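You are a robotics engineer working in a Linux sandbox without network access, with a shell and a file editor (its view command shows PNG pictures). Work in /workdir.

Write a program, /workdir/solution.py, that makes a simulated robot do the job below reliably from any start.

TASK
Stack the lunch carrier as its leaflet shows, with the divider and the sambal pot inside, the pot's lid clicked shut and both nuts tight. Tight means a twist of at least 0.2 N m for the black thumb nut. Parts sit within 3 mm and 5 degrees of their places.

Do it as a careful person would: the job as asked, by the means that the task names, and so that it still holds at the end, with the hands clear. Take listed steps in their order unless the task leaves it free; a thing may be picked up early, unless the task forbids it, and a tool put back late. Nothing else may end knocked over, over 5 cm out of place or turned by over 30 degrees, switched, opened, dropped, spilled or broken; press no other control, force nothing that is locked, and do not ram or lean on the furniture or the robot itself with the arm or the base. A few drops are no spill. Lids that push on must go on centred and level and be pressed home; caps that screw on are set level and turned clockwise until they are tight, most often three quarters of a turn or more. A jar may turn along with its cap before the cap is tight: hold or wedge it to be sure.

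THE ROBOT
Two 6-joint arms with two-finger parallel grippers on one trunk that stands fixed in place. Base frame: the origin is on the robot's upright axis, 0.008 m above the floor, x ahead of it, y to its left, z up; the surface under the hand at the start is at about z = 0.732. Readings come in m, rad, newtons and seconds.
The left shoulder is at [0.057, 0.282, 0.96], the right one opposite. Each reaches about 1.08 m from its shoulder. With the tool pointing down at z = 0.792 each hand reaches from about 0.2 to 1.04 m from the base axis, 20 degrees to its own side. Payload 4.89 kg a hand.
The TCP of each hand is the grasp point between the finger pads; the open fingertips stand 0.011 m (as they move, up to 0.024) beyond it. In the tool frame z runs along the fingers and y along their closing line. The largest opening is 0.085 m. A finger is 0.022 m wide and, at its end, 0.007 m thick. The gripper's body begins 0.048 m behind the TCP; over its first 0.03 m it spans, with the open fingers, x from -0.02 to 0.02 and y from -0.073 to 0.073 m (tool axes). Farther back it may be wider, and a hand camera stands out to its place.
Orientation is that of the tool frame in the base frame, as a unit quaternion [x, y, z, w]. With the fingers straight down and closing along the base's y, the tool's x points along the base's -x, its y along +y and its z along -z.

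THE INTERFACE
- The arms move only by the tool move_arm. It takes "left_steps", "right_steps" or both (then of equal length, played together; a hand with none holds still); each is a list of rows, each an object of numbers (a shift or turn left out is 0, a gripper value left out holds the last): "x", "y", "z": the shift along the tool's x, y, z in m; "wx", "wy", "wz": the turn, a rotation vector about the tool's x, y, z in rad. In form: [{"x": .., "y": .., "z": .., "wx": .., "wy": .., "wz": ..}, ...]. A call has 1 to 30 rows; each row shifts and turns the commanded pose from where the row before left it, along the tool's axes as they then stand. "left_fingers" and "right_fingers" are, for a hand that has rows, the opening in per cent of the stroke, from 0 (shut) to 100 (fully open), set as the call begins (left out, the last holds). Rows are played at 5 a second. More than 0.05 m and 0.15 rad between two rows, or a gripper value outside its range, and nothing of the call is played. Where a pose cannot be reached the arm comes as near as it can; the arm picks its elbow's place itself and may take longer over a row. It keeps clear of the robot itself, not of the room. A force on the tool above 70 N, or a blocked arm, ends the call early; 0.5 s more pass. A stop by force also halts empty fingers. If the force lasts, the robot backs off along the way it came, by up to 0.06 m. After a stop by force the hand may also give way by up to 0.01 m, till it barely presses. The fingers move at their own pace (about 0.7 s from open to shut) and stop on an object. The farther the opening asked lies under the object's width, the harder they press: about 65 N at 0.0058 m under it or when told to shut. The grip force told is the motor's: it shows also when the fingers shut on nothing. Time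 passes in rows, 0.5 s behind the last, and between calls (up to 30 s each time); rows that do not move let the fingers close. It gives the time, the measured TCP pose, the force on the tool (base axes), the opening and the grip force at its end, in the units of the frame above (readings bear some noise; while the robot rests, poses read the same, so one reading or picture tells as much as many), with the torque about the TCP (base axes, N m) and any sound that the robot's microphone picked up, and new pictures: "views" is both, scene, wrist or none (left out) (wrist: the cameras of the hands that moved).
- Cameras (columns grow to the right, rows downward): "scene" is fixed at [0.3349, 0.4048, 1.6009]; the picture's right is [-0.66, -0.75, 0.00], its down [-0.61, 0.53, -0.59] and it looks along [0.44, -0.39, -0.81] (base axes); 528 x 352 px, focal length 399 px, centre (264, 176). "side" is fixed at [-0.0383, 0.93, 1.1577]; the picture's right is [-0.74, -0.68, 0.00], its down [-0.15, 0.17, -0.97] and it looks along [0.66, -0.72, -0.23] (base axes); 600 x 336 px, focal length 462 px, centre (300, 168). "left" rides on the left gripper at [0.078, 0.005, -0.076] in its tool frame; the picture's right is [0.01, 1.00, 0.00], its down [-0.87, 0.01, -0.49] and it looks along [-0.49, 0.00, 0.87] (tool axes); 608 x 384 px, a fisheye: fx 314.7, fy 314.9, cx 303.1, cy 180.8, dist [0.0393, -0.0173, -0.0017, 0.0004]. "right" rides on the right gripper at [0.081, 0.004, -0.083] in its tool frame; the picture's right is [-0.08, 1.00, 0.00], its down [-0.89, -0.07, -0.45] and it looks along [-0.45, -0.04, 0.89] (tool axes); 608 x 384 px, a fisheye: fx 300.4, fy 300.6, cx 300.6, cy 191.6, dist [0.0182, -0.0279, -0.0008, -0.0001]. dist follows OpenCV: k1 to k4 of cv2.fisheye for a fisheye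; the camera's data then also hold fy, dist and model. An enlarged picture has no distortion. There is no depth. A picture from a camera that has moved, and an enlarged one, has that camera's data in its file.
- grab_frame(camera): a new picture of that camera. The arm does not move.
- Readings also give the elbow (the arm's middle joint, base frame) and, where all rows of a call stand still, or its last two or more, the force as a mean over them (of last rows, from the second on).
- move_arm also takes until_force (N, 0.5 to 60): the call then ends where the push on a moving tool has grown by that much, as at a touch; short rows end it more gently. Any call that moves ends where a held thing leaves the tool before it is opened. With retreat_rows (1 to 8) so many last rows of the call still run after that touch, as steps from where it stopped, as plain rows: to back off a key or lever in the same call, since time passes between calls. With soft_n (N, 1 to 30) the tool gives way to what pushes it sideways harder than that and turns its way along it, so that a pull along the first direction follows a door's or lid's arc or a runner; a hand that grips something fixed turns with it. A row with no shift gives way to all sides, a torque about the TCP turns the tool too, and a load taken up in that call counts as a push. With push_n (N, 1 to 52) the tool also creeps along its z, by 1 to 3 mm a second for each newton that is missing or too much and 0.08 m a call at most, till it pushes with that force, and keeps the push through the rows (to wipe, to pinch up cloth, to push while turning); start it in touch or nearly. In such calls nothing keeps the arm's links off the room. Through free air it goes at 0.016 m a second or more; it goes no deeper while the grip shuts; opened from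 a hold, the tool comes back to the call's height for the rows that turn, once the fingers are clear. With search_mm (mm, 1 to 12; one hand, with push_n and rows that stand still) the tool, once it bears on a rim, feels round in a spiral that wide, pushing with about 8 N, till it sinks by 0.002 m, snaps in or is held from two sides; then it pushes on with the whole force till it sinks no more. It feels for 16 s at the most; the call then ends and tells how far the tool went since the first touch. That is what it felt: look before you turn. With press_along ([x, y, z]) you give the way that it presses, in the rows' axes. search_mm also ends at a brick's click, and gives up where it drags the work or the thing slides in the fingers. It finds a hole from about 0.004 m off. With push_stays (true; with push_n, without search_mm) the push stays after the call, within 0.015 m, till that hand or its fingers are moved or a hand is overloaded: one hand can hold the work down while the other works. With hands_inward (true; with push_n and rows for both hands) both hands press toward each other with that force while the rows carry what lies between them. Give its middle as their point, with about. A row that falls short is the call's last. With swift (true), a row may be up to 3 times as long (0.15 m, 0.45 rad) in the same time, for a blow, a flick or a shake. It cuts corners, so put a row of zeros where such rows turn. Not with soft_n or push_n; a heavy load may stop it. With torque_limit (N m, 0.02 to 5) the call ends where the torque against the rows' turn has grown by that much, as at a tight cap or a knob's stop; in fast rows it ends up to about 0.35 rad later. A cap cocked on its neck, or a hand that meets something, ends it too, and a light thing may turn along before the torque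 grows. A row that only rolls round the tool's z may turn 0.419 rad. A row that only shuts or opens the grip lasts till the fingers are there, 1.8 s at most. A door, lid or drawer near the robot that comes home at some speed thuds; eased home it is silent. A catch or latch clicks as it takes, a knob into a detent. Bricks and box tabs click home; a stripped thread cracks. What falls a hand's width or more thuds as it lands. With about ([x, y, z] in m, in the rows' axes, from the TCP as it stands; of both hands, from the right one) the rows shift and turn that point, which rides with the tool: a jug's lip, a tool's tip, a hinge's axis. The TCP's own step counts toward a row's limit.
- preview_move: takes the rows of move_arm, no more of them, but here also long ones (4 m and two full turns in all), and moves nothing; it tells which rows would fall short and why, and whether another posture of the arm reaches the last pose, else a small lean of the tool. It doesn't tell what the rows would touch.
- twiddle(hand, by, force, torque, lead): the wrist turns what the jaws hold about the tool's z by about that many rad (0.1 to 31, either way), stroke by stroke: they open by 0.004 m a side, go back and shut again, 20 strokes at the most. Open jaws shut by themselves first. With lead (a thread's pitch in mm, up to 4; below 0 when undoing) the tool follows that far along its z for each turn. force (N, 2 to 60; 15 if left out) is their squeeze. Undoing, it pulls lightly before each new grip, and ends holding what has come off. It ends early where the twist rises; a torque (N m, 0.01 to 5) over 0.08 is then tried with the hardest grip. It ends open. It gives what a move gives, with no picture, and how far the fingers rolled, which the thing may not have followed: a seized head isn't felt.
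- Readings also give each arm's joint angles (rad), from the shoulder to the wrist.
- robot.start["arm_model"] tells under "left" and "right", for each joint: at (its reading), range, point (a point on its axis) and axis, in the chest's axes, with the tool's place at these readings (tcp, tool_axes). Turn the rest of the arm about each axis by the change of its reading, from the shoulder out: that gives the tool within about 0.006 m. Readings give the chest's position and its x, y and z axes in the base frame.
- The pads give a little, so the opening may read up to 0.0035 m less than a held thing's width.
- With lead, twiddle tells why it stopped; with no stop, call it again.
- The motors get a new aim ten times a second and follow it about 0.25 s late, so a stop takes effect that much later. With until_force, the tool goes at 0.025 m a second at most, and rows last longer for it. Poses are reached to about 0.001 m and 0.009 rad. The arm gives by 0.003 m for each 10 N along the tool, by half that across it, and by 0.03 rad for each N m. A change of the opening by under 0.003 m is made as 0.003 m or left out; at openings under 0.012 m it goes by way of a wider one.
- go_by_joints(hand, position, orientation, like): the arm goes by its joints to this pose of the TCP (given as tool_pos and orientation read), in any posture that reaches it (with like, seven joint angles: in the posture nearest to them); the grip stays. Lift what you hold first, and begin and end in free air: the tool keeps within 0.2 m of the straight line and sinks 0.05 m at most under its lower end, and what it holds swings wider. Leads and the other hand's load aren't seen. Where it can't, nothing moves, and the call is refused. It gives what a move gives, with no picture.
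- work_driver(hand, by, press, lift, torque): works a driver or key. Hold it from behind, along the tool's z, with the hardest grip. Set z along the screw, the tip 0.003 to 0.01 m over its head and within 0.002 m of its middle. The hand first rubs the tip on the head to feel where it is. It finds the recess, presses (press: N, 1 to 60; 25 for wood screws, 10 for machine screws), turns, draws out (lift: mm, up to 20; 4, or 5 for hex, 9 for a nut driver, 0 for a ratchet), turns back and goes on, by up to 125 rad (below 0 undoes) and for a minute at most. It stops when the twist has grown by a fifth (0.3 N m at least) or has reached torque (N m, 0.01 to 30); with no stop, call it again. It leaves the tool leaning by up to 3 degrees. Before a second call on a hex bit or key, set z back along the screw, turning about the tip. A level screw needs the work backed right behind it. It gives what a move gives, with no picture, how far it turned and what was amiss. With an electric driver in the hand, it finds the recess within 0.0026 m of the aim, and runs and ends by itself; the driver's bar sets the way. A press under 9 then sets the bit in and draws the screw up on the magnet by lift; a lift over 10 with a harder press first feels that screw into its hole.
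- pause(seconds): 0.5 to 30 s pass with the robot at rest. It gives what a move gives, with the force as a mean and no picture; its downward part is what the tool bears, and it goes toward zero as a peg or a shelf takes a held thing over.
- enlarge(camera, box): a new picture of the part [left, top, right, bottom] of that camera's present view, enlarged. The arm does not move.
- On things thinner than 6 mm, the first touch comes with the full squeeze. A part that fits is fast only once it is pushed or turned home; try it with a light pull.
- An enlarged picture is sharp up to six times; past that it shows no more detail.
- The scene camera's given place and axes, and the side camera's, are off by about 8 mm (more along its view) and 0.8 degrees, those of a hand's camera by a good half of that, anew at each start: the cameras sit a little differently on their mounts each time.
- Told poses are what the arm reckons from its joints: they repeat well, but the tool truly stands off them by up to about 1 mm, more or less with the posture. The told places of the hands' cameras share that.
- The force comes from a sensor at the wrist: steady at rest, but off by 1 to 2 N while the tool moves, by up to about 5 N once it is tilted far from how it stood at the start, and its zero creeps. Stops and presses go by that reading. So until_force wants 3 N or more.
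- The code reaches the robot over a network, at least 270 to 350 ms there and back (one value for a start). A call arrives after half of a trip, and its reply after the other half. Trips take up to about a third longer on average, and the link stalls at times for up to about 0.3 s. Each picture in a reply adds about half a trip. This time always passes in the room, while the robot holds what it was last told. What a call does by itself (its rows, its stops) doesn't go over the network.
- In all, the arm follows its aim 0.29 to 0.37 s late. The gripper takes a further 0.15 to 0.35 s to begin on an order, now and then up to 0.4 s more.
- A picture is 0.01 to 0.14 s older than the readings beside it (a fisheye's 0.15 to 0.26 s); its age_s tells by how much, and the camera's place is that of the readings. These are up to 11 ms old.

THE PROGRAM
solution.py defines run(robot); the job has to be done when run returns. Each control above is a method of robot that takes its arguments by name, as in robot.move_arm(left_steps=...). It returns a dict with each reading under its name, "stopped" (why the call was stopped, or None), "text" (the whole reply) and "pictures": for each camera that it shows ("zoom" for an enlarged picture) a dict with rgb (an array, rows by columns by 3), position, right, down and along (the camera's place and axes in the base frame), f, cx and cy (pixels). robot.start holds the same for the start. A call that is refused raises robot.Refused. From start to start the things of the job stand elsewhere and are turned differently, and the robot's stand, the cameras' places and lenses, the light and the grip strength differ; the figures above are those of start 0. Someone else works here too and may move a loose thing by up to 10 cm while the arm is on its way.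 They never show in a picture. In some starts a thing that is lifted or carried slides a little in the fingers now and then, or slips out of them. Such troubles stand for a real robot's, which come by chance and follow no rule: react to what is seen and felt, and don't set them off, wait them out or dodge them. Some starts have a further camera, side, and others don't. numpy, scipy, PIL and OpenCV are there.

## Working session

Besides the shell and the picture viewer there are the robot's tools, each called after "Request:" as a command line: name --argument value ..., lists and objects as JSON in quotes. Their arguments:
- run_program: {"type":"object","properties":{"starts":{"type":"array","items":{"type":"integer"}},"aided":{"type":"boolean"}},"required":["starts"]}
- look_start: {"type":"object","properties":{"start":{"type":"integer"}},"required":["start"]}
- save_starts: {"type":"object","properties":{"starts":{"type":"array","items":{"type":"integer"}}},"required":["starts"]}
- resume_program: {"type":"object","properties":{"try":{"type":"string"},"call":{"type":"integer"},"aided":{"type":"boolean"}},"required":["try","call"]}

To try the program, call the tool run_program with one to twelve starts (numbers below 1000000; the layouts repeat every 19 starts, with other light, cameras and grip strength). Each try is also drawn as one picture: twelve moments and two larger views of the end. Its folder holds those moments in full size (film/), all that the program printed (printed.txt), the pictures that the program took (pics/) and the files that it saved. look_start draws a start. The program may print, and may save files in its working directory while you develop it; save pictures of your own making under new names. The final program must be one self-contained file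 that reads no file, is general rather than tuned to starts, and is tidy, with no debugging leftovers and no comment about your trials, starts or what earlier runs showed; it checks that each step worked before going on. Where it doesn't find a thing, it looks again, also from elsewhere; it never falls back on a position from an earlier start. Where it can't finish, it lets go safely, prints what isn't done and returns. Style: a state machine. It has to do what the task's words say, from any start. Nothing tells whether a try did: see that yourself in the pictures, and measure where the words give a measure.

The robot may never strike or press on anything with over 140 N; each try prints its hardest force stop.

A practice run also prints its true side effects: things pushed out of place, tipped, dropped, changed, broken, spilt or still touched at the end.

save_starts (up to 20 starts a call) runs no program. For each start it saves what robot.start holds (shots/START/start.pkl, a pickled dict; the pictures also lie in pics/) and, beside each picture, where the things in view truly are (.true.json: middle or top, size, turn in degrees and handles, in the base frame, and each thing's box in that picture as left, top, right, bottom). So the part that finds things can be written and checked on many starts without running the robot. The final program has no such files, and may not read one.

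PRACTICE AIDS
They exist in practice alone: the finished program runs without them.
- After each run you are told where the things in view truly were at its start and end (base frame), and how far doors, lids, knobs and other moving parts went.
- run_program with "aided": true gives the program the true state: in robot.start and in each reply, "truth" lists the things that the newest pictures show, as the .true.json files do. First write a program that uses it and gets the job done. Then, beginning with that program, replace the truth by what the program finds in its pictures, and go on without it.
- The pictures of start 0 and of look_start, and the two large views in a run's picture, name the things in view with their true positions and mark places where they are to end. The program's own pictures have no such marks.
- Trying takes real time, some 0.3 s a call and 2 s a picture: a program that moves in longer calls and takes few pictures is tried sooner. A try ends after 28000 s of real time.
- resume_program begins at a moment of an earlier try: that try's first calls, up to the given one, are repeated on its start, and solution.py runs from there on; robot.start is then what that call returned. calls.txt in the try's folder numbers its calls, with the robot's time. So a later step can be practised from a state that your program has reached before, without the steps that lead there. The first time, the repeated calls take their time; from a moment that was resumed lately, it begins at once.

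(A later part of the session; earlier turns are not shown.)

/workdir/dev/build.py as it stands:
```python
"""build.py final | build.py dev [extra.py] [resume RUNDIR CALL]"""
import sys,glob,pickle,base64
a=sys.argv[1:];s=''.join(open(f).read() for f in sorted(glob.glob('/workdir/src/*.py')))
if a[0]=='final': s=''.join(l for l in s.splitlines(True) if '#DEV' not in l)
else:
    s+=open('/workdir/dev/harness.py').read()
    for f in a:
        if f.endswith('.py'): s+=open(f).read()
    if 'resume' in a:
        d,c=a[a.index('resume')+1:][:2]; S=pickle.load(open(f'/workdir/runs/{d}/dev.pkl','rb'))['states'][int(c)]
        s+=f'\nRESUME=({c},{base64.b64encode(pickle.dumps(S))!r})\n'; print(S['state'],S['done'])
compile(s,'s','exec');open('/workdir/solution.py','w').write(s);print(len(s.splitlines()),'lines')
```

Request:
run_program --starts '[28,24,26,29,31,33]' --aided true

```text
start 28: the program ran to its end; ended at 315 s after 147 calls; force stops 0; side effects: none; picture: runs/021_start28/film.png
truly, at the start (base frame, m): green tin middle [0.73, 0.043, 0.835], turned -173.0 degrees; blue divider middle [0.828, -0.292, 0.771], turned 92.0 degrees; yellow tin middle [0.763, 0.371, 0.778], turned 98.0 degrees; sambal pot middle [0.534, 0.145, 0.754], turned -87.0 degrees; red tin middle [0.555, 0.342, 0.778], turned -168.0 degrees; green lid middle [0.777, -0.161, 0.762], turned 1.0 degrees; carrying handle middle [0.656, -0.176, 0.778], turned -72.0 degrees; orange lid middle [0.579, -0.237, 0.754], turned 36.0 degrees; black thumb nut middle [0.556, -0.335, 0.745], turned 25.0 degrees; black thumb nut middle [0.523, -0.281, 0.745], turned 112.0 degrees; lid board middle [0.71, -0.22, 0.75], turned -72.0 degrees; tin board middle [0.681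, 0.372, 0.742], turned -76.0 degrees
truly, at the end (base frame, m): green tin middle [0.731, 0.043, 0.835], turned -173.0 degrees; blue divider middle [0.73, 0.042, 0.765], turned 7.0 degrees; yellow tin middle [0.763, 0.371, 0.778], turned 98.0 degrees; sambal pot middle [0.534, 0.145, 0.754], turned -87.0 degrees; red tin middle [0.555, 0.342, 0.778], turned -168.0 degrees; green lid middle [0.777, -0.161, 0.762], turned 1.0 degrees; carrying handle middle [0.656, -0.176, 0.778], turned -72.0 degrees; orange lid middle [0.579, -0.237, 0.754], turned 36.0 degrees; black thumb nut middle [0.556, -0.335, 0.745], turned 25.0 degrees; black thumb nut middle [0.523, -0.281, 0.745], turned 112.0 degrees; lunch carrier leaflet middle [0.967, 0.081, 0.87], turned -87.0 degrees; lid board middle [0.71, -0.22, 0.75], turned -72.0 degrees; tin board middle [0.681, 0.372, 0.742], turned -76.0 degrees
pick: the fingers met something on the way to the divider
pick: there is no room to take the divider
pick: the divider has to be righted

start 24: the program ran to its end; ended at 314 s after 142 calls; force stops 0; side effects: none; picture: runs/021_start24/film.png
truly, at the start (base frame, m): green tin middle [0.742, 0.056, 0.828], turned 87.0 degrees; blue divider middle [0.873, -0.358, 0.764], turned 98.0 degrees; yellow tin middle [0.606, 0.253, 0.772], turned 45.0 degrees; sambal pot middle [0.629, -0.103, 0.752], turned 94.0 degrees; red tin middle [0.824, 0.31, 0.772], turned -15.0 degrees; green lid middle [0.838, -0.164, 0.755], turned 145.0 degrees; carrying handle middle [0.716, -0.218, 0.771], turned 105.0 degrees; orange lid middle [0.671, -0.236, 0.747], turned 2.0 degrees; black thumb nut middle [0.6, -0.341, 0.738], turned -86.0 degrees; black thumb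 nut middle [0.735, -0.339, 0.749], turned -174.0 degrees; tin board middle [0.739, 0.282, 0.736], turned -84.0 degrees; lid board middle [0.778, -0.241, 0.743], turned -77.0 degrees; checked tea towel middle [0.732, 0.587, 0.753], its own corners [[0.704, 0.658, 0.731], [0.819, 0.654, 0.731], [0.735, 0.526, 0.731], [0.597, 0.558, 0.731]], 21% lying open
truly, at the end (base frame, m): green tin middle [0.742, 0.055, 0.828], turned 87.0 degrees; blue divider middle [0.741, 0.055, 0.757], turned 87.0 degrees; yellow tin middle [0.606, 0.253, 0.772], turned 45.0 degrees; sambal pot middle [0.629, -0.103, 0.752], turned 94.0 degrees; red tin middle [0.824, 0.31, 0.772], turned -15.0 degrees; green lid middle [0.838, -0.164, 0.755], turned 145.0 degrees; carrying handle middle [0.716, -0.218, 0.771], turned 105.0 degrees; orange lid middle [0.671, -0.236, 0.747], turned 2.0 degrees; black thumb nut middle [0.6, -0.341, 0.738], turned -86.0 degrees; black thumb nut middle [0.735, -0.339, 0.749], turned -174.0 degrees; lunch carrier leaflet middle [1.035, 0.058, 0.863], turned -85.0 degrees; tin board middle [0.739, 0.282, 0.736], turned -84.0 degrees; lid board middle [0.778, -0.241, 0.743], turned -77.0 degrees
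pick: the right arm was stopped in row 6 (right hand): the held thing left the tool; the commanded pose is now the measured one
pick: the divider has to be righted

start 26: the program ran to its end; ended at 271 s after 120 calls; force stops 0; side effects: none; picture: runs/021_start26/film.png
truly, at the start (base frame, m): green tin middle [0.668, 0.025, 0.833], turned -98.0 degrees; blue divider middle [0.813, -0.324, 0.768], turned -79.0 degrees; yellow tin middle [0.735, 0.327, 0.775], turned 153.0 degrees; sambal pot middle [0.57, -0.048, 0.751], turned -127.0 degrees; red tin middle [0.548, 0.253, 0.775], turned -31.0 degrees; green lid middle [0.785, -0.18, 0.759], turned 93.0 degrees; carrying handle middle [0.557, -0.177, 0.772], turned 40.0 degrees; orange lid middle [0.709, -0.315, 0.752], turned 179.0 degrees; black thumb nut middle [0.592, -0.29, 0.753], turned -149.0 degrees; black thumb nut middle [0.512, -0.321, 0.743], turned -36.0 degrees; tin board middle [0.678, 0.276, 0.739], turned -71.0 degrees; lid board middle [0.716, -0.222, 0.747], turned -78.0 degrees; checked tea towel middle [0.703, 0.586, 0.757], its own corners [[0.679, 0.659, 0.736], [0.794, 0.647, 0.736], [0.702, 0.525, 0.736], [0.566, 0.566, 0.736]], 21% lying open; lunch carrier leaflet middle [0.97, 0.039, 0.867], turned -89.0 degrees
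truly, at the end (base frame, m): green tin middle [0.668, 0.025, 0.833], turned -98.0 degrees; blue divider middle [0.668, 0.025, 0.762], turned 82.0 degrees; yellow tin middle [0.735, 0.327, 0.775], turned 153.0 degrees; sambal pot middle [0.57, -0.048, 0.751], turned -127.0 degrees; red tin middle [0.548, 0.253, 0.775], turned -31.0 degrees; green lid middle [0.785, -0.18, 0.759], turned 93.0 degrees; carrying handle middle [0.557, -0.177, 0.772], turned 40.0 degrees; orange lid middle [0.709, -0.315, 0.752], turned 179.0 degrees; black thumb nut middle [0.592, -0.29, 0.753], turned -149.0 degrees; black thumb nut middle [0.512, -0.321, 0.743], turned -36.0 degrees; lunch carrier leaflet middle [0.97, 0.039, 0.867], turned -89.0 degrees; tin board middle [0.678, 0.276, 0.739], turned -71.0 degrees; lid board middle [0.716, -0.222, 0.747], turned -78.0 degrees
pick: the divider has to be righted

start 29: the program ran to its end; ended at 264 s after 119 calls; force stops 0; side effects: none; picture: runs/021_start29/film.png
truly, at the start (base frame, m): green tin middle [0.748, -0.045, 0.826], turned 53.0 degrees; blue divider middle [0.917, -0.368, 0.77], turned 81.0 degrees; yellow tin middle [0.853, 0.222, 0.777], turned -147.0 degrees; sambal pot middle [0.652, -0.139, 0.755], turned 109.0 degrees; red tin middle [0.665, 0.284, 0.777], turned -151.0 degrees; green lid middle [0.92, -0.25, 0.762], turned 40.0 degrees; carrying handle middle [0.805, -0.264, 0.776], turned -114.0 degrees; orange lid middle [0.758, -0.257, 0.756], turned 118.0 degrees; black thumb nut middle [0.68, -0.318, 0.748], turned 74.0 degrees; black thumb nut middle [0.793, -0.359, 0.757], turned -91.0 degrees; tin board middle [0.762, 0.212, 0.746], turned -87.0 degrees; lid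 board middle [0.846, -0.292, 0.752], turned -85.0 degrees; checked tea towel middle [0.725, 0.528, 0.763], its own corners [[0.689, 0.596, 0.742], [0.804, 0.603, 0.742], [0.734, 0.467, 0.742], [0.592, 0.486, 0.742]], 21% lying open
truly, at the end (base frame, m): green tin middle [0.748, -0.045, 0.826], turned 53.0 degrees; blue divider middle [0.748, -0.045, 0.764], turned -127.0 degrees; yellow tin middle [0.853, 0.222, 0.777], turned -147.0 degrees; sambal pot middle [0.652, -0.139, 0.755], turned 109.0 degrees; red tin middle [0.665, 0.284, 0.777], turned -151.0 degrees; green lid middle [0.92, -0.25, 0.762], turned 40.0 degrees; carrying handle middle [0.805, -0.264, 0.776], turned -114.0 degrees; orange lid middle [0.758, -0.257, 0.756], turned 118.0 degrees; black thumb nut middle [0.68, -0.318, 0.748], turned 74.0 degrees; black thumb nut middle [0.793, -0.359, 0.757], turned -91.0 degrees; tin board middle [0.762, 0.212, 0.746], turned -87.0 degrees; lunch carrier leaflet middle [1.084, 0.01, 0.873], turned -79.0 degrees; lid board middle [0.846, -0.292, 0.752], turned -85.0 degrees
pick: the divider has to be righted

start 31: the program ran to its end; ended at 259 s after 119 calls; force stops 0; side effects: none; picture: runs/021_start31/film.png
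truly, at the start (base frame, m): green tin middle [0.736, 0.059, 0.841], turned 87.0 degrees; blue divider middle [0.817, -0.338, 0.776], turned 92.0 degrees; yellow tin middle [0.771, 0.333, 0.784], turned -18.0 degrees; sambal pot middle [0.591, -0.025, 0.759], turned 144.0 degrees; red tin middle [0.636, 0.264, 0.784], turned -60.0 degrees; green lid middle [0.825, -0.159, 0.767], turned 38.0 degrees; carrying handle middle [0.714, -0.173, 0.783], turned 104.0 degrees; orange lid middle [0.626, -0.141, 0.76], turned 107.0 degrees; black thumb nut middle [0.568, -0.356, 0.75], turned -5.0 degrees; black thumb nut middle [0.607, -0.245, 0.761], turned -154.0 degrees; tin board middle [0.702, 0.305, 0.748], turned -71.0 degrees; lid board middle [0.738, -0.22, 0.755], turned -88.0 degrees; checked tea towel middle [0.718, 0.603, 0.765], its own corners [[0.693, 0.675, 0.743], [0.808, 0.665, 0.743], [0.717, 0.542, 0.743], [0.581, 0.582, 0.743]], 21% lying open
truly, at the end (base frame, m): green tin middle [0.736, 0.059, 0.841], turned 87.0 degrees; blue divider middle [0.737, 0.059, 0.77], turned -93.0 degrees; yellow tin middle [0.771, 0.333, 0.784], turned -18.0 degrees; sambal pot middle [0.591, -0.025, 0.759], turned 144.0 degrees; red tin middle [0.636, 0.264, 0.784], turned -60.0 degrees; green lid middle [0.825, -0.159, 0.767], turned 38.0 degrees; carrying handle middle [0.714, -0.173, 0.783], turned 104.0 degrees; orange lid middle [0.626, -0.141, 0.76], turned 107.0 degrees; black thumb nut middle [0.568, -0.356, 0.75], turned -5.0 degrees; black thumb nut middle [0.607, -0.245, 0.761], turned -154.0 degrees; lunch carrier leaflet middle [0.989, 0.058, 0.875], turned -88.0 degrees; lid board middle [0.738, -0.22, 0.755], turned -88.0 degrees; tin board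 middle [0.702, 0.305, 0.748], turned -71.0 degrees
pick: the divider has to be righted

start 33: the program ran to its end; ended at 259 s after 119 calls; force stops 0; side effects: none; picture: runs/021_start33/film.png
truly, at the start (base frame, m): green tin middle [0.611, 0.052, 0.824], turned -78.0 degrees; blue divider middle [0.742, -0.351, 0.765], turned 108.0 degrees; yellow tin middle [0.528, 0.276, 0.773], turned -30.0 degrees; sambal pot middle [0.504, -0.024, 0.75], turned 107.0 degrees; red tin middle [0.681, 0.305, 0.773], turned -98.0 degrees; green lid middle [0.773, -0.201, 0.757], turned -143.0 degrees; carrying handle middle [0.648, -0.197, 0.771], turned 102.0 degrees; orange lid middle [0.577, -0.179, 0.75], turned 29.0 degrees; black thumb nut middle [0.625, -0.312, 0.752], turned -82.0 degrees; black thumb nut middle [0.486, -0.266, 0.742], turned -45.0 degrees; lid board middle [0.687, -0.256, 0.746], turned -90.0 degrees; tin board middle [0.6, 0.306, 0.74], turned -81.0 degrees
truly, at the end (base frame, m): green tin middle [0.611, 0.052, 0.824], turned -79.0 degrees; blue divider middle [0.613, 0.052, 0.759], turned 101.0 degrees; yellow tin middle [0.528, 0.276, 0.773], turned -30.0 degrees; sambal pot middle [0.504, -0.024, 0.75], turned 107.0 degrees; red tin middle [0.681, 0.305, 0.773], turned -98.0 degrees; green lid middle [0.773, -0.201, 0.757], turned -143.0 degrees; carrying handle middle [0.648, -0.197, 0.771], turned 102.0 degrees; orange lid middle [0.577, -0.179, 0.75], turned 29.0 degrees; black thumb nut middle [0.625, -0.312, 0.752], turned -82.0 degrees; black thumb nut middle [0.486, -0.266, 0.742], turned -45.0 degrees; tin board middle [0.6, 0.306, 0.74], turned -81.0 degrees; lunch carrier leaflet middle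 [0.928, 0.054, 0.867], turned -85.0 degrees; lid board middle [0.687, -0.256, 0.746], turned -90.0 degrees
pick: the divider has to be righted
```

```bash
cd /workdir && . dev/env; dev/lg 21 28 'FELL' '===== CARRY' | grep -v tumbled | cut -c1-165 | tail -n 75
```

```text
[73 136s] stock handle [([0.656 -0.176 0.748] 0.77) ([0.89 -0.04 0.738] 0.47) ([0.922 -0.142 0.748] 0.46) ([0.874 0.204 0.748] 0.42) ([0.884 0.248 0.738] 0.39) ([0.8
[73 136s] stock divider [([0.582 -0.086 0.738] 0.73) ([0.868 -0.08 0.738] 0.48) ([0.862 0.172 0.738] 0.41) ([0.908 -0.114 0.738] 0.4) ([0.728 0.006 0.748] 0.3)]
[73 136s] stock sambal pot [([0.534 0.144 0.738] 0.8)]
[73 136s] stock orange lid [([0.58 -0.236 0.748] 0.92) ([0.752 -0.074 0.738] 0.45) ([0.796 -0.184 0.748] 0.4) ([0.752 -0.148 0.748] 0.33) ([0.536 0.154 0.748] 0.32) 
[73 136s] stock thumb nut [([0.552 -0.336 0.738] 0.77) ([0.522 -0.284 0.738] 0.77) ([0.742 -0.122 0.748] 0.32) ([0.804 -0.21 0.748] 0.32) ([0.762 -0.112 0.748] 0.28)
[73 136s] ===== FIND_PART divider cpu 36
[74 152s] . {right: 1 f: 21.5} [651.2 -97. 1045.1] F[-0.6 0.2 -0.3] T[-0.04 -0.09 0.01] o17.9 g0.1 
[75 155s] . {right: 7} [585.1 -63.1 865.] F[-0.1 -0.1 0.5] T[0.02 -0.01 0.01] o17.9 g0.0 
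[77 158s] . {right: 5} [593.6 -168.5 840.3] F[-0.8 0.9 -0.1] T[-0.12 -0.11 0.0] o17.9 g0.0 
[78 158s] N6 part m 0.69 [588.36 -89.41 741.05] yaw -112.20 tilt 90.00 likeness=0.95 found=True
[79 164s] . {right: 11} [533.5 -99.7 856.7] F[0.0 0.1 0.0] T[0.0 -0.01 0.0] o17.9 g0.1 
[81 166s] . {right: 5} [641.5 -58.1 856.6] F[-0.7 -0.3 0.2] T[0.04 -0.11 0.01] o17.9 g0.0 
[82 166s] N7 part m 0.70 [588.56 -88.92 741.3] yaw -73.24 tilt 90.00 likeness=0.95 found=True
[82 166s] ===== PICK divider cpu 43
[82 166s] grip 0.01 [0.44 -0. 0.59 -0.09 0.74 1.57]
[83 175s] . {right: 15 f: 63.8} [538.6 -87.5 804.8] F[-0.1 -0.1 0.2] T[0.03 -0.01 0.01] o54.0 g0.2 
[84 175s] N8 near m 0.87 [587.74 -89.53 741.11] yaw -103.67 tilt 90.00 moved=[-0.81 -0.61 -0.19]
[85 179s] . {right: 16 until_force: 4.0} [537.6 -88.3 768.4] F[-0.5 -0.2 1.6] T[0.03 -0.09 0.02] o54.0 g0.1 {stopped: "stopped in row 15 (right hand): s line as far 
[86 181s] . {right: 3} [538.4 -87.6 805.1] F[-0.7 0.1 -0.3] T[-0.02 -0.09 0.0] o54.0 g0.1 
[86 181s] SETBACK the fingers met something on the way to the divider
[86 181s] ===== FIND_PART divider cpu 43
[87 182s] . {right: 1 f: 21.5} [538.4 -87.5 805.] F[-0.6 0.1 -0.1] T[-0.01 -0.08 0.01] o17.9 g0.0 
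[88 185s] . {right: 6} [588.1 -62.3 865.1] F[-0.4 0.6 0.3] T[-0.07 -0.06 0.0] o17.9 g0.1 
[90 188s] . {right: 5} [597.1 -167.3 841.3] F[0.2 1.0 -0.4] T[-0.14 0.03 0.01] o17.9 g0.0 
[91 188s] N9 part m 0.75 [588.19 -89.55 741.81] yaw -66.84 tilt 91.91 likeness=0.95 found=True
[92 194s] . {right: 11} [533.5 -100.2 858.8] F[-0.7 0.1 0.7] T[-0.01 -0.1 0.01] o17.9 g0.0 
[94 196s] . {right: 5} [640.2 -58.5 858.3] F[-1.3 -0.2 0.2] T[0.02 -0.2 0.0] o17.9 g0.0 
[95 196s] N10 part m 0.69 [588.61 -88.9 741.15] yaw -77.80 tilt 90.00 likeness=0.95 found=True
[95 196s] ===== PICK divider cpu 49
[95 196s] grip inf None
[95 196s] SETBACK there is no room to take the divider
[95 196s] ===== DRAG divider cpu 49
[95 196s] drag [-0.03 0.02 0.] [0.58 -0.07 0.77]
[96 204s] . {right: 12 f: 0.0} [578.4 -68.1 787.1] F[-0.2 1.0 0.1] T[-0.13 -0.02 0.01] o0.0 g61.4 
[97 207s] . {right: 10 until_force: 4.0} [578.9 -68.3 764.7] F[-0.5 0.7 1.7] T[-0.08 -0.05 0.02] o0.0 g66.9 {stopped: "stopped in row 10 (right hand): s line as far 
[98 209s] . {right: 3} [579. -68.3 764.7] F[-0.4 0.4 3.6] T[-0.07 -0.08 0.01] o0.0 g66.7 
[99 210s] . {right: 3} [579. -68.3 764.6] F[-0.9 0.0 5.9] T[-0.07 0.0 0.02] o0.0 g66.9 
[100 213s] . {right: 11 until_force: 12.0} [545.7 -48.7 764.4] F[0.2 -0.6 6.8] T[0.01 -0.12 0.01] o0.0 g66.8 
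[101 215s] . {right: 5} [544. -48.6 806.5] F[-0.6 0.3 -0.4] T[-0.03 -0.1 -0.01] o0.0 g61.8 
[101 215s] ===== FIND_PART divider cpu 50
[102 217s] . {right: 1 f: 21.5} [544.1 -48.5 806.5] F[-0.5 0.3 -0.3] T[-0.04 -0.08 -0.01] o17.9 g0.0 
[103 219s] . {right: 4} [561.9 -47. 865.7] F[-0.7 0.9 -0.2] T[-0.12 -0.1 -0.01] o17.9 g0.1 
[105 221s] . {right: 5} [570. -151.3 840.7] F[-0.6 0.6 -0.4] T[-0.08 -0.07 0.01] o17.9 g0.1 
[106 221s] N11 part m 0.74 [554.1 -70.19 741.95] yaw -67.48 tilt 91.95 likeness=0.95 found=True
[107 228s] . {right: 11} [500.1 -80.3 858.2] F[-0.4 -0.1 0.8] T[0.03 -0.06 0.0] o17.9 g0.1 
[109 230s] . {right: 5} [607.5 -39. 858.4] F[-1.2 -0.3 0.2] T[0.03 -0.16 0.0] o17.9 g0.1 
[110 230s] N12 part m 0.71 [554.44 -69.69 741.21] yaw -86.19 tilt 90.00 likeness=0.95 found=True
[110 230s] ===== PICK divider cpu 57
[110 230s] grip 0.01 [0.44 -0. 0.55 -0.07 0.74 1.57]
[111 240s] . {right: 21 f: 63.8} [585.2 -29.6 803.7] F[-1.0 -0.1 0.8] T[0.01 -0.14 0.0] o54.0 g0.1 
[112 240s] N13 near m 0.84 [554.48 -69.94 740.73] yaw -103.12 tilt 90.00 moved=[0.03 -0.25 -0.48]
[113 244s] . {right: 16 until_force: 4.0} [584.9 -30.3 759.] F[-0.1 0.7 0.5] T[-0.1 -0.02 0.02] o54.0 g0.0 
[114 246s] . {right: 1 f: 56.15} [584.8 -30.3 759.1] F[-0.5 0.1 0.9] T[-0.01 -0.07 0.01] o47.9 g0.1 
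[115 247s] . {right: 1 f: 49.09} [585. -30.2 759.5] F[-0.9 0.5 1.8] T[0.07 -0.08 0.01] o45.6 g21.1 
[116 250s] . {right: 7} [585.2 -30.6 803.9] F[-0.9 1.1 0.1] T[-0.15 -0.13 -0.01] o45.6 g20.7 
[117 250s] N14 load m 0.94 [554.82 -70.67 784.86] yaw -122.36 tilt 90.14 d=[0.08 -0.04 0.49 2.38 3.81 -6.1]
[117 250s] SETBACK the divider has to be righted
[117 250s] ===== HAND_OVER divider cpu 57
[118 256s] . {right: 13} [560.7 0. 1020.8] F[-0.9 -0.7 -0.8] T[0.16 -0.14 -0.12] o45.6 g21.1 
[119 256s] N15 load m 0.96 [515.05 -2.52 991.2] yaw 89.63 tilt 44.54 d=[1. -0.1 -0.51 -3.64 -5.7 0.36]
[119 256s] meeting -0.00 -0.01 [0. 31.7 50.83 2221.44 2221.44 -0.]
[120 261s] . {left: 13 f: 21.5} [483.5 64.9 1059.1] F[0.6 -0.3 0.6] T[0.08 0.04 -0.06] o18.5 g0.1 
[121 263s] . {left: 9 until_force: 4.0} [483.8 33. 1027.2] F[1.2 0.3 0.3] T[0.0 0.12 -0.13] o18.5 g0.1 
[122 265s] . {left: 1 f: 0.0} [483.6 33.2 1026.9] F[0.8 0.0 0.3] T[0.05 0.13 0.0] o3.1 g71.4 
[123 266s] . {right: 1 f: 61.44} [560.4 -0.9 1021.] F[-0.5 -0.6 -0.9] T[0.18 -0.09 -0.09] o52.9 g0.2 
[124 268s] . {right: 3} [560.4 -16.3 1036.] F[0.0 -0.3 -0.4] T[0.08 -0.04 -0.04] o52.9 g0.0 
[125 269s] . {right: 2} [560.8 -73. 1092.2] F[-0.4 -0.3 -0.7] T[0.12 -0.06 -0.06] o52.9 g0.0 
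[126 272s] . {right: 7} [439.8 -340.1 1051.3] F[-0.3 0.5 1.0] T[-0.06 -0.03 0.0] o52.9 g0.0 
[126 272s] ===== INSPECT divider cpu 59
[127 274s] . {left: 6} [560.5 80.1 1040.7] F[0.1 0.0 -0.1] T[-0.01 0.01 -0.02] o3.1 g71.6 
[128 278s] . {right: 18} [586.2 -58.8 1154.5] F[-0.3 0.0 -0.2] T[0.03 -0.07 -0.06] o52.9 g0.0 
[130 283s] . {right: 16} [440.1 -340.9 1050.7] F[-0.9 1.3 0.6] T[-0.17 -0.13 0.0] o52.9 g0.0 
[130 283s] N16 inspect m 0.50 [592.06 80.17 989.73] yaw 89.77 tilt 0.58 d=[-0. -0.12 -0.51 -3.79 0. 0.]
[131 283s] N17 load m 0.77 [592.06 79.9 989.73] yaw 89.77 tilt 0.58 d=[-0. -0.28 -0. 0. 0. -0.]
[131 283s] ===== CARRY divider cpu 59
```

```bash
cd /workdir && . dev/env; dev/lg 21 24 '===== PICK' '===== CARRY' '=====|FELL|SETBACK|grip|meeting|left the|near|load' | cut -c1-200; for s in 26 29 31 33; do dev/lg 21 $s 'FELL' 'ZZZ' 'grip|meeting|load|inspect|inserted|check' | cut -c1-150; echo; done
```

```text
[49 99s] ===== PICK divider cpu 21
[49 99s] grip 0.15 [0.14 0. 0.87 -0.36 0.74 0.]
[51 101s] N2 near m 0.83 [872.17 -358.59 742.26] yaw 97.81 tilt 0.00 moved=[0.12 -0.41 -0.03]
[54 108s] . {right: 7} [903.3 -354.6 838.7] F[0.9 1.0 0.8] T[-0.15 0.13 0.0] o0.0 g65.3 {stopped: stopped in row 6 (right hand): the held thing left the tool; the command
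[54 108s] SETBACK the right arm was stopped in row 6 (right hand): the held thing left the tool; the commanded pose is now the measured one
[54 108s] ===== SEARCH divider cpu 22
[67 130s] ===== FIND_PART divider cpu 37
[72 153s] ===== PICK divider cpu 38
[72 153s] grip 0.15 [0.15 0. 0.88 -0.36 0.74 0.]
[74 156s] N6 near m 0.89 [876.95 -358.36 742.57] yaw 98.30 tilt 0.00 moved=[0.32 -0.65 -0.07]
[78 164s] N7 load m 0.88 [877.41 -359.53 787.57] yaw 98.60 tilt 0.01 d=[0. -0.62 0. -0. -0. -0.]
[83 175s] FELL divider [([0.527 0.023 0.732] 90)]
[83 175s] ===== SEARCH divider cpu 38
[96 197s] ===== FIND_PART divider cpu 53
[105 227s] ===== PICK divider cpu 60
[105 227s] grip 0.09 [1.25 0. 0.55 0.02 0.73 1.57]
[107 237s] N12 near m 0.83 [548.85 14.78 733.64] yaw 2.07 tilt 90.00 moved=[1.46 -0.65 -0.18]
[112 247s] N13 load m 0.91 [548.95 14.4 775.97] yaw -75.35 tilt 90.27 d=[-0.18 -0.54 1.2 4.62 7.08 2.59]
[112 247s] SETBACK the divider has to be righted
[112 247s] ===== HAND_OVER divider cpu 60
[114 254s] N14 load m 0.91 [514.96 -2.65 990.56] yaw 90.84 tilt 45.10 d=[0.27 -0.33 -0.18 -4.26 0.35 0.75]
[114 254s] meeting -0.00 0.01 [-0. 31.64 50.77 -2221.44 -2221.44 0.]
[121 271s] ===== INSPECT divider cpu 61
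[126 282s] N16 load m 0.89 [593.75 79.43 989.84] yaw 90.11 tilt 0.43 d=[0. -0.13 0. -0. -0. 0.]
[126 282s] ===== CARRY divider cpu 62
[65 135s] N5 check m 0.19 [667.67 28.78 739.44] yaw 82.30 tilt 3.79 d=[3.42 -0.03 -0.44 -9.7 -65.5 6.12]
[82 177s] grip 0.04 [-0.81 -0. 0.51 0.14 0.74 1.57]
[89 192s] N9 load m 0.95 [507.7 135.21 780.94] yaw 43.27 tilt 90.24 d=[-0.22 -0.15 0.87 -4.1 -0.03 1.31]
[92 201s] N10 load m 0.93 [583.77 -37.38 991.08] yaw 36.55 tilt 45.02 d=[-0.23 -0.16 -0.3 2.79 -3.38 2.17]
[92 201s] meeting 2.20 -0.93 [-0. -31.87 50.96 2221.44 2221.44 0.]
[103 237s] N11 inspect m 0.78 [525.82 78.77 990.04] yaw 89.89 tilt 0.38 d=[-0. 1.4 0.65 2.25 0. 0.]
[104 237s] N12 load m 0.92 [525.82 78.83 990.04] yaw 89.89 tilt 0.38 d=[-0. 0.06 0. -0. 0. 0.]
[109 244s] N14 load m 0.97 [665.85 135.6 921.69] yaw 81.74 tilt 0.37 d=[-0. -0.35 0. -0. 0. 0.]
[112 251s] N15 load m 0.94 [667.04 26.67 806.1] yaw 81.74 tilt 0.26 d=[-0. 0.16 0. -0. -0. -0.]
[114 260s] inserted 0.32 [0.25 -0.02 0.34 0.38 -0.14 -2.38]
[120 270s] N19 check m 0.85 [667.52 26.11 739.86] yaw 81.80 tilt 0.38 d=[0.25 0.01 -0.2 4.43 -5.03 0.07]

[65 132s] N5 check m 0.20 [745.48 -47.85 742.42] yaw 53.81 tilt 2.69 d=[-3.46 -0.09 -2.21 -9.74 45.89 14.57]
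[82 176s] grip 0.14 [1.51 0. 0.6 0.02 0.74 1.57]
[89 196s] N9 load m 0.82 [600.99 23.61 787.65] yaw -15.75 tilt 89.96 d=[-0.14 -0.12 0.13 0.72 0.16 1.86]
[91 200s] N10 load m 0.86 [540.12 31.66 989.33] yaw 30.11 tilt 44.67 d=[-1.37 -0.15 1. 3.13 74.23 -0.52]
[91 200s] meeting 2.20 -1.05 [0. 30.36 48.61 2143.45 2143.45 -161.06]
[102 234s] N11 inspect m 0.89 [582.18 79.15 988.49] yaw 89.88 tilt 8.36 d=[-0. 0.77 0.68 0.09 0. -0.]
[103 234s] N12 load m 0.86 [582.18 79.21 988.49] yaw 89.88 tilt 8.36 d=[0. 0.06 0. -0. -0. 0.]
[108 240s] N14 load m 0.74 [822.59 -22.76 954.09] yaw 52.91 tilt 0.26 d=[-0. 0.07 0. -0. 0. 0.]
[111 246s] N15 load m 0.66 [747.21 -44.97 803.11] yaw 52.92 tilt 0.13 d=[-0. -0.04 0. -0. 0. 0.]
[113 254s] inserted 2.50 [-0.17 -0.36 2.31 -4.01 4.9 -0.67]
[119 264s] N19 check m 0.81 [747.42 -45.05 744.55] yaw 52.72 tilt 0.42 d=[0.02 -0.01 0.14 -6.78 2.66 -4.31]

[65 128s] N5 check m 0.22 [736.64 54.48 756.55] yaw 86.32 tilt 8.72 d=[-3.07 -0.16 9.61 80.61 129.13 -9.27]
[82 172s] grip 0.07 [-1.09 0. 0.55 -0.1 0.75 1.57]
[89 188s] N9 load m 0.82 [545.92 -95.15 789.21] yaw 126.93 tilt 89.99 d=[-0.48 -0.51 0.36 0.17 1.08 -4.89]
[91 194s] N10 load m 0.83 [536.52 -37.53 990.13] yaw 144.19 tilt 45.13 d=[0.49 -0.05 0.4 -1.79 -3.52 -2.03]
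[91 194s] meeting -2.20 0.95 [0. 32.12 51.17 -2221.44 -2221.44 0.]
[102 227s] N11 inspect m 0.56 [592.05 79.83 988.58] yaw 90.23 tilt 0.21 d=[-0. 0.41 -0.95 -2.17 0. 0.]
[103 227s] N12 load m 0.87 [592.05 79.84 988.58] yaw 90.23 tilt 0.21 d=[-0. 0.01 0. -0. 0. 0.]
[108 234s] N14 load m 0.85 [767.67 -6.03 951.06] yaw 86.33 tilt 0.24 d=[-0. -0.09 0. -0. 0. 0.]
[111 240s] N15 load m 0.85 [736.69 59.19 814.71] yaw 86.56 tilt 0.13 d=[-0. 0.08 0. 0. 0. -0.]
[113 248s] inserted -1.17 [0.34 -0.37 -1.25 -1.03 -2. 0.56]
[119 258s] N19 check m 0.79 [736.69 58.95 746.62] yaw 86.53 tilt 0.20 d=[-0.04 0. -0.15 3.03 1.89 -1.09]

[65 132s] N5 check m 0.17 [611.51 52.34 746.13] yaw 102.14 tilt 2.61 d=[-0.26 -0.04 6.81 37.43 -25.91 10.04]
[82 176s] grip 0.04 [-0.67 0.07 0.48 -0.16 0.74 1.5]
[89 194s] N9 load m 0.94 [477.02 -163.52 786.44] yaw 2.07 tilt 86.59 d=[-0.01 -0.25 0.91 9.61 -0.6 3.18]
[91 200s] N10 load m 0.92 [518.73 -0.16 990.94] yaw 89.70 tilt 45.74 d=[-0.27 -0.06 0.07 2.77 0.01 -0.67]
[91 200s] meeting -0.00 -0.01 [0. 31.53 49.62 2143.45 2143.45 -161.06]
[102 229s] N11 inspect m 0.91 [584.37 79.99 987.47] yaw 90.00 tilt 8.36 d=[-0. -0.11 0.02 -0.62 0. -0.]
[103 229s] N12 load m 0.65 [584.37 79.78 987.47] yaw 90.00 tilt 8.36 d=[0. -0.21 0. 0. 0. -0.]
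[108 235s] N14 load m 0.60 [641.89 -1.72 947.38] yaw 101.86 tilt 0.08 d=[-0. 0.26 0. 0. 0. -0.]
[111 241s] N15 load m 0.57 [611.76 51.63 800.48] yaw 101.28 tilt 0.11 d=[-0. -0.07 -0. 0. 0. 0.]
[113 249s] inserted -0.99 [-0.56 -0.46 -0.96 -2.41 6.72 -3.03]
[119 259s] N19 check m 0.76 [612.21 51.71 738.96] yaw 101.37 tilt 0.78 d=[-0.14 0.02 -0.72 13.65 0.88 -1.89]
```

```bash
cd /workdir && . dev/env; for s in 24 26 28 29 31 33; do dev/lg 21 $s 'FELL' '===== INSPECT' '\{(left|right): 1 f|until' | tail -n 6 | sed -E 's/\{stopped.*/STOP/' | cut -c1-130; echo; done; cp -r src keep/src_021
```

```text
[108 242s] . {right: 16 until_force: 4.0} [541.4 64.5 750.6] F[0.3 0.5 0.7] T[-0.08 0.04 0.0] o54.2 g0.0 
[116 261s] . {left: 9 until_force: 4.0} [483.3 33.9 1027.2] F[-0.4 -1.1 -0.7] T[0.03 -0.05 0.07] o17.9 g0.1 

[85 187s] . {right: 15 until_force: 4.0} [522.6 87.5 755.3] F[1.0 -1.2 1.5] T[0.18 0.15 0.02] o54.9 g0.1 
[94 213s] . {left: 24 until_force: 4.0} [631.5 -42.2 1027.7] F[0.6 2.4 1.3] T[-0.2 -0.05 0.14] o18.5 g0.1 

[85 179s] . {right: 16 until_force: 4.0} [537.6 -88.3 768.4] F[-0.5 -0.2 1.6] T[0.03 -0.09 0.02] o54.0 g0.1 STOP
[97 207s] . {right: 10 until_force: 4.0} [578.9 -68.3 764.7] F[-0.5 0.7 1.7] T[-0.08 -0.05 0.02] o0.0 g66.9 STOP
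[100 213s] . {right: 11 until_force: 12.0} [545.7 -48.7 764.4] F[0.2 -0.6 6.8] T[0.01 -0.12 0.01] o0.0 g66.8 
[113 244s] . {right: 16 until_force: 4.0} [584.9 -30.3 759.] F[-0.1 0.7 0.5] T[-0.1 -0.02 0.02] o54.0 g0.0 
[121 263s] . {left: 9 until_force: 4.0} [483.8 33. 1027.2] F[1.2 0.3 0.3] T[0.0 0.12 -0.13] o18.5 g0.1 

[85 190s] . {right: 15 until_force: 4.0} [618.6 -15.3 762.7] F[0.1 0.3 0.2] T[-0.05 0.02 0.01] o48.8 g0.0 
[93 209s] . {left: 10 until_force: 4.0} [550.9 76.7 1022.] F[1.5 0.7 0.8] T[-0.05 0.16 -0.02] o17.5 g0.1 

[85 183s] . {right: 15 until_force: 4.0} [504.7 -66.1 762.3] F[-0.4 0.3 0.4] T[-0.05 -0.07 0.0] o54.8 g0.0 
[93 203s] . {left: 10 until_force: 4.0} [488.3 -42.3 1026.7] F[-0.8 -1.4 -1.1] T[0.02 -0.21 0.16] o18.5 g0.0 

[85 188s] . {right: 16 until_force: 4.0} [519.7 -173.3 764.4] F[-0.6 -0.6 0.4] T[0.09 -0.06 0.04] o50.0 g0.1 
[93 208s] . {left: 10 until_force: 4.0} [486.9 34.5 1025.5] F[-0.8 0.1 0.3] T[0.01 -0.08 0.04] o17.7 g0.0 
```

View /workdir/runs/021_start31/film.png

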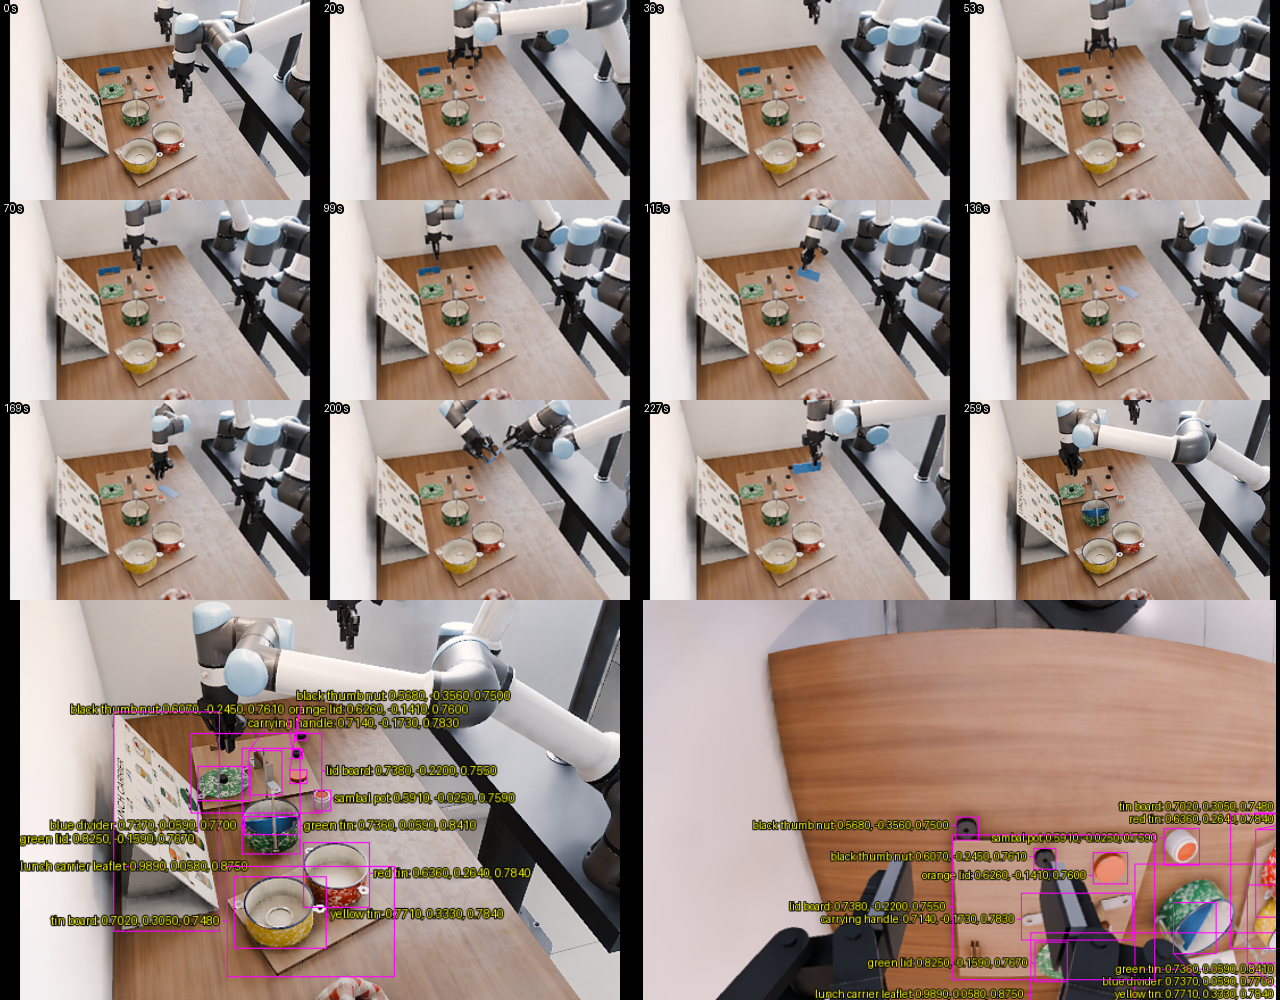

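```bash
cd /workdir && . dev/env; python dev/build.py dev
```

```text
2206 lines
```

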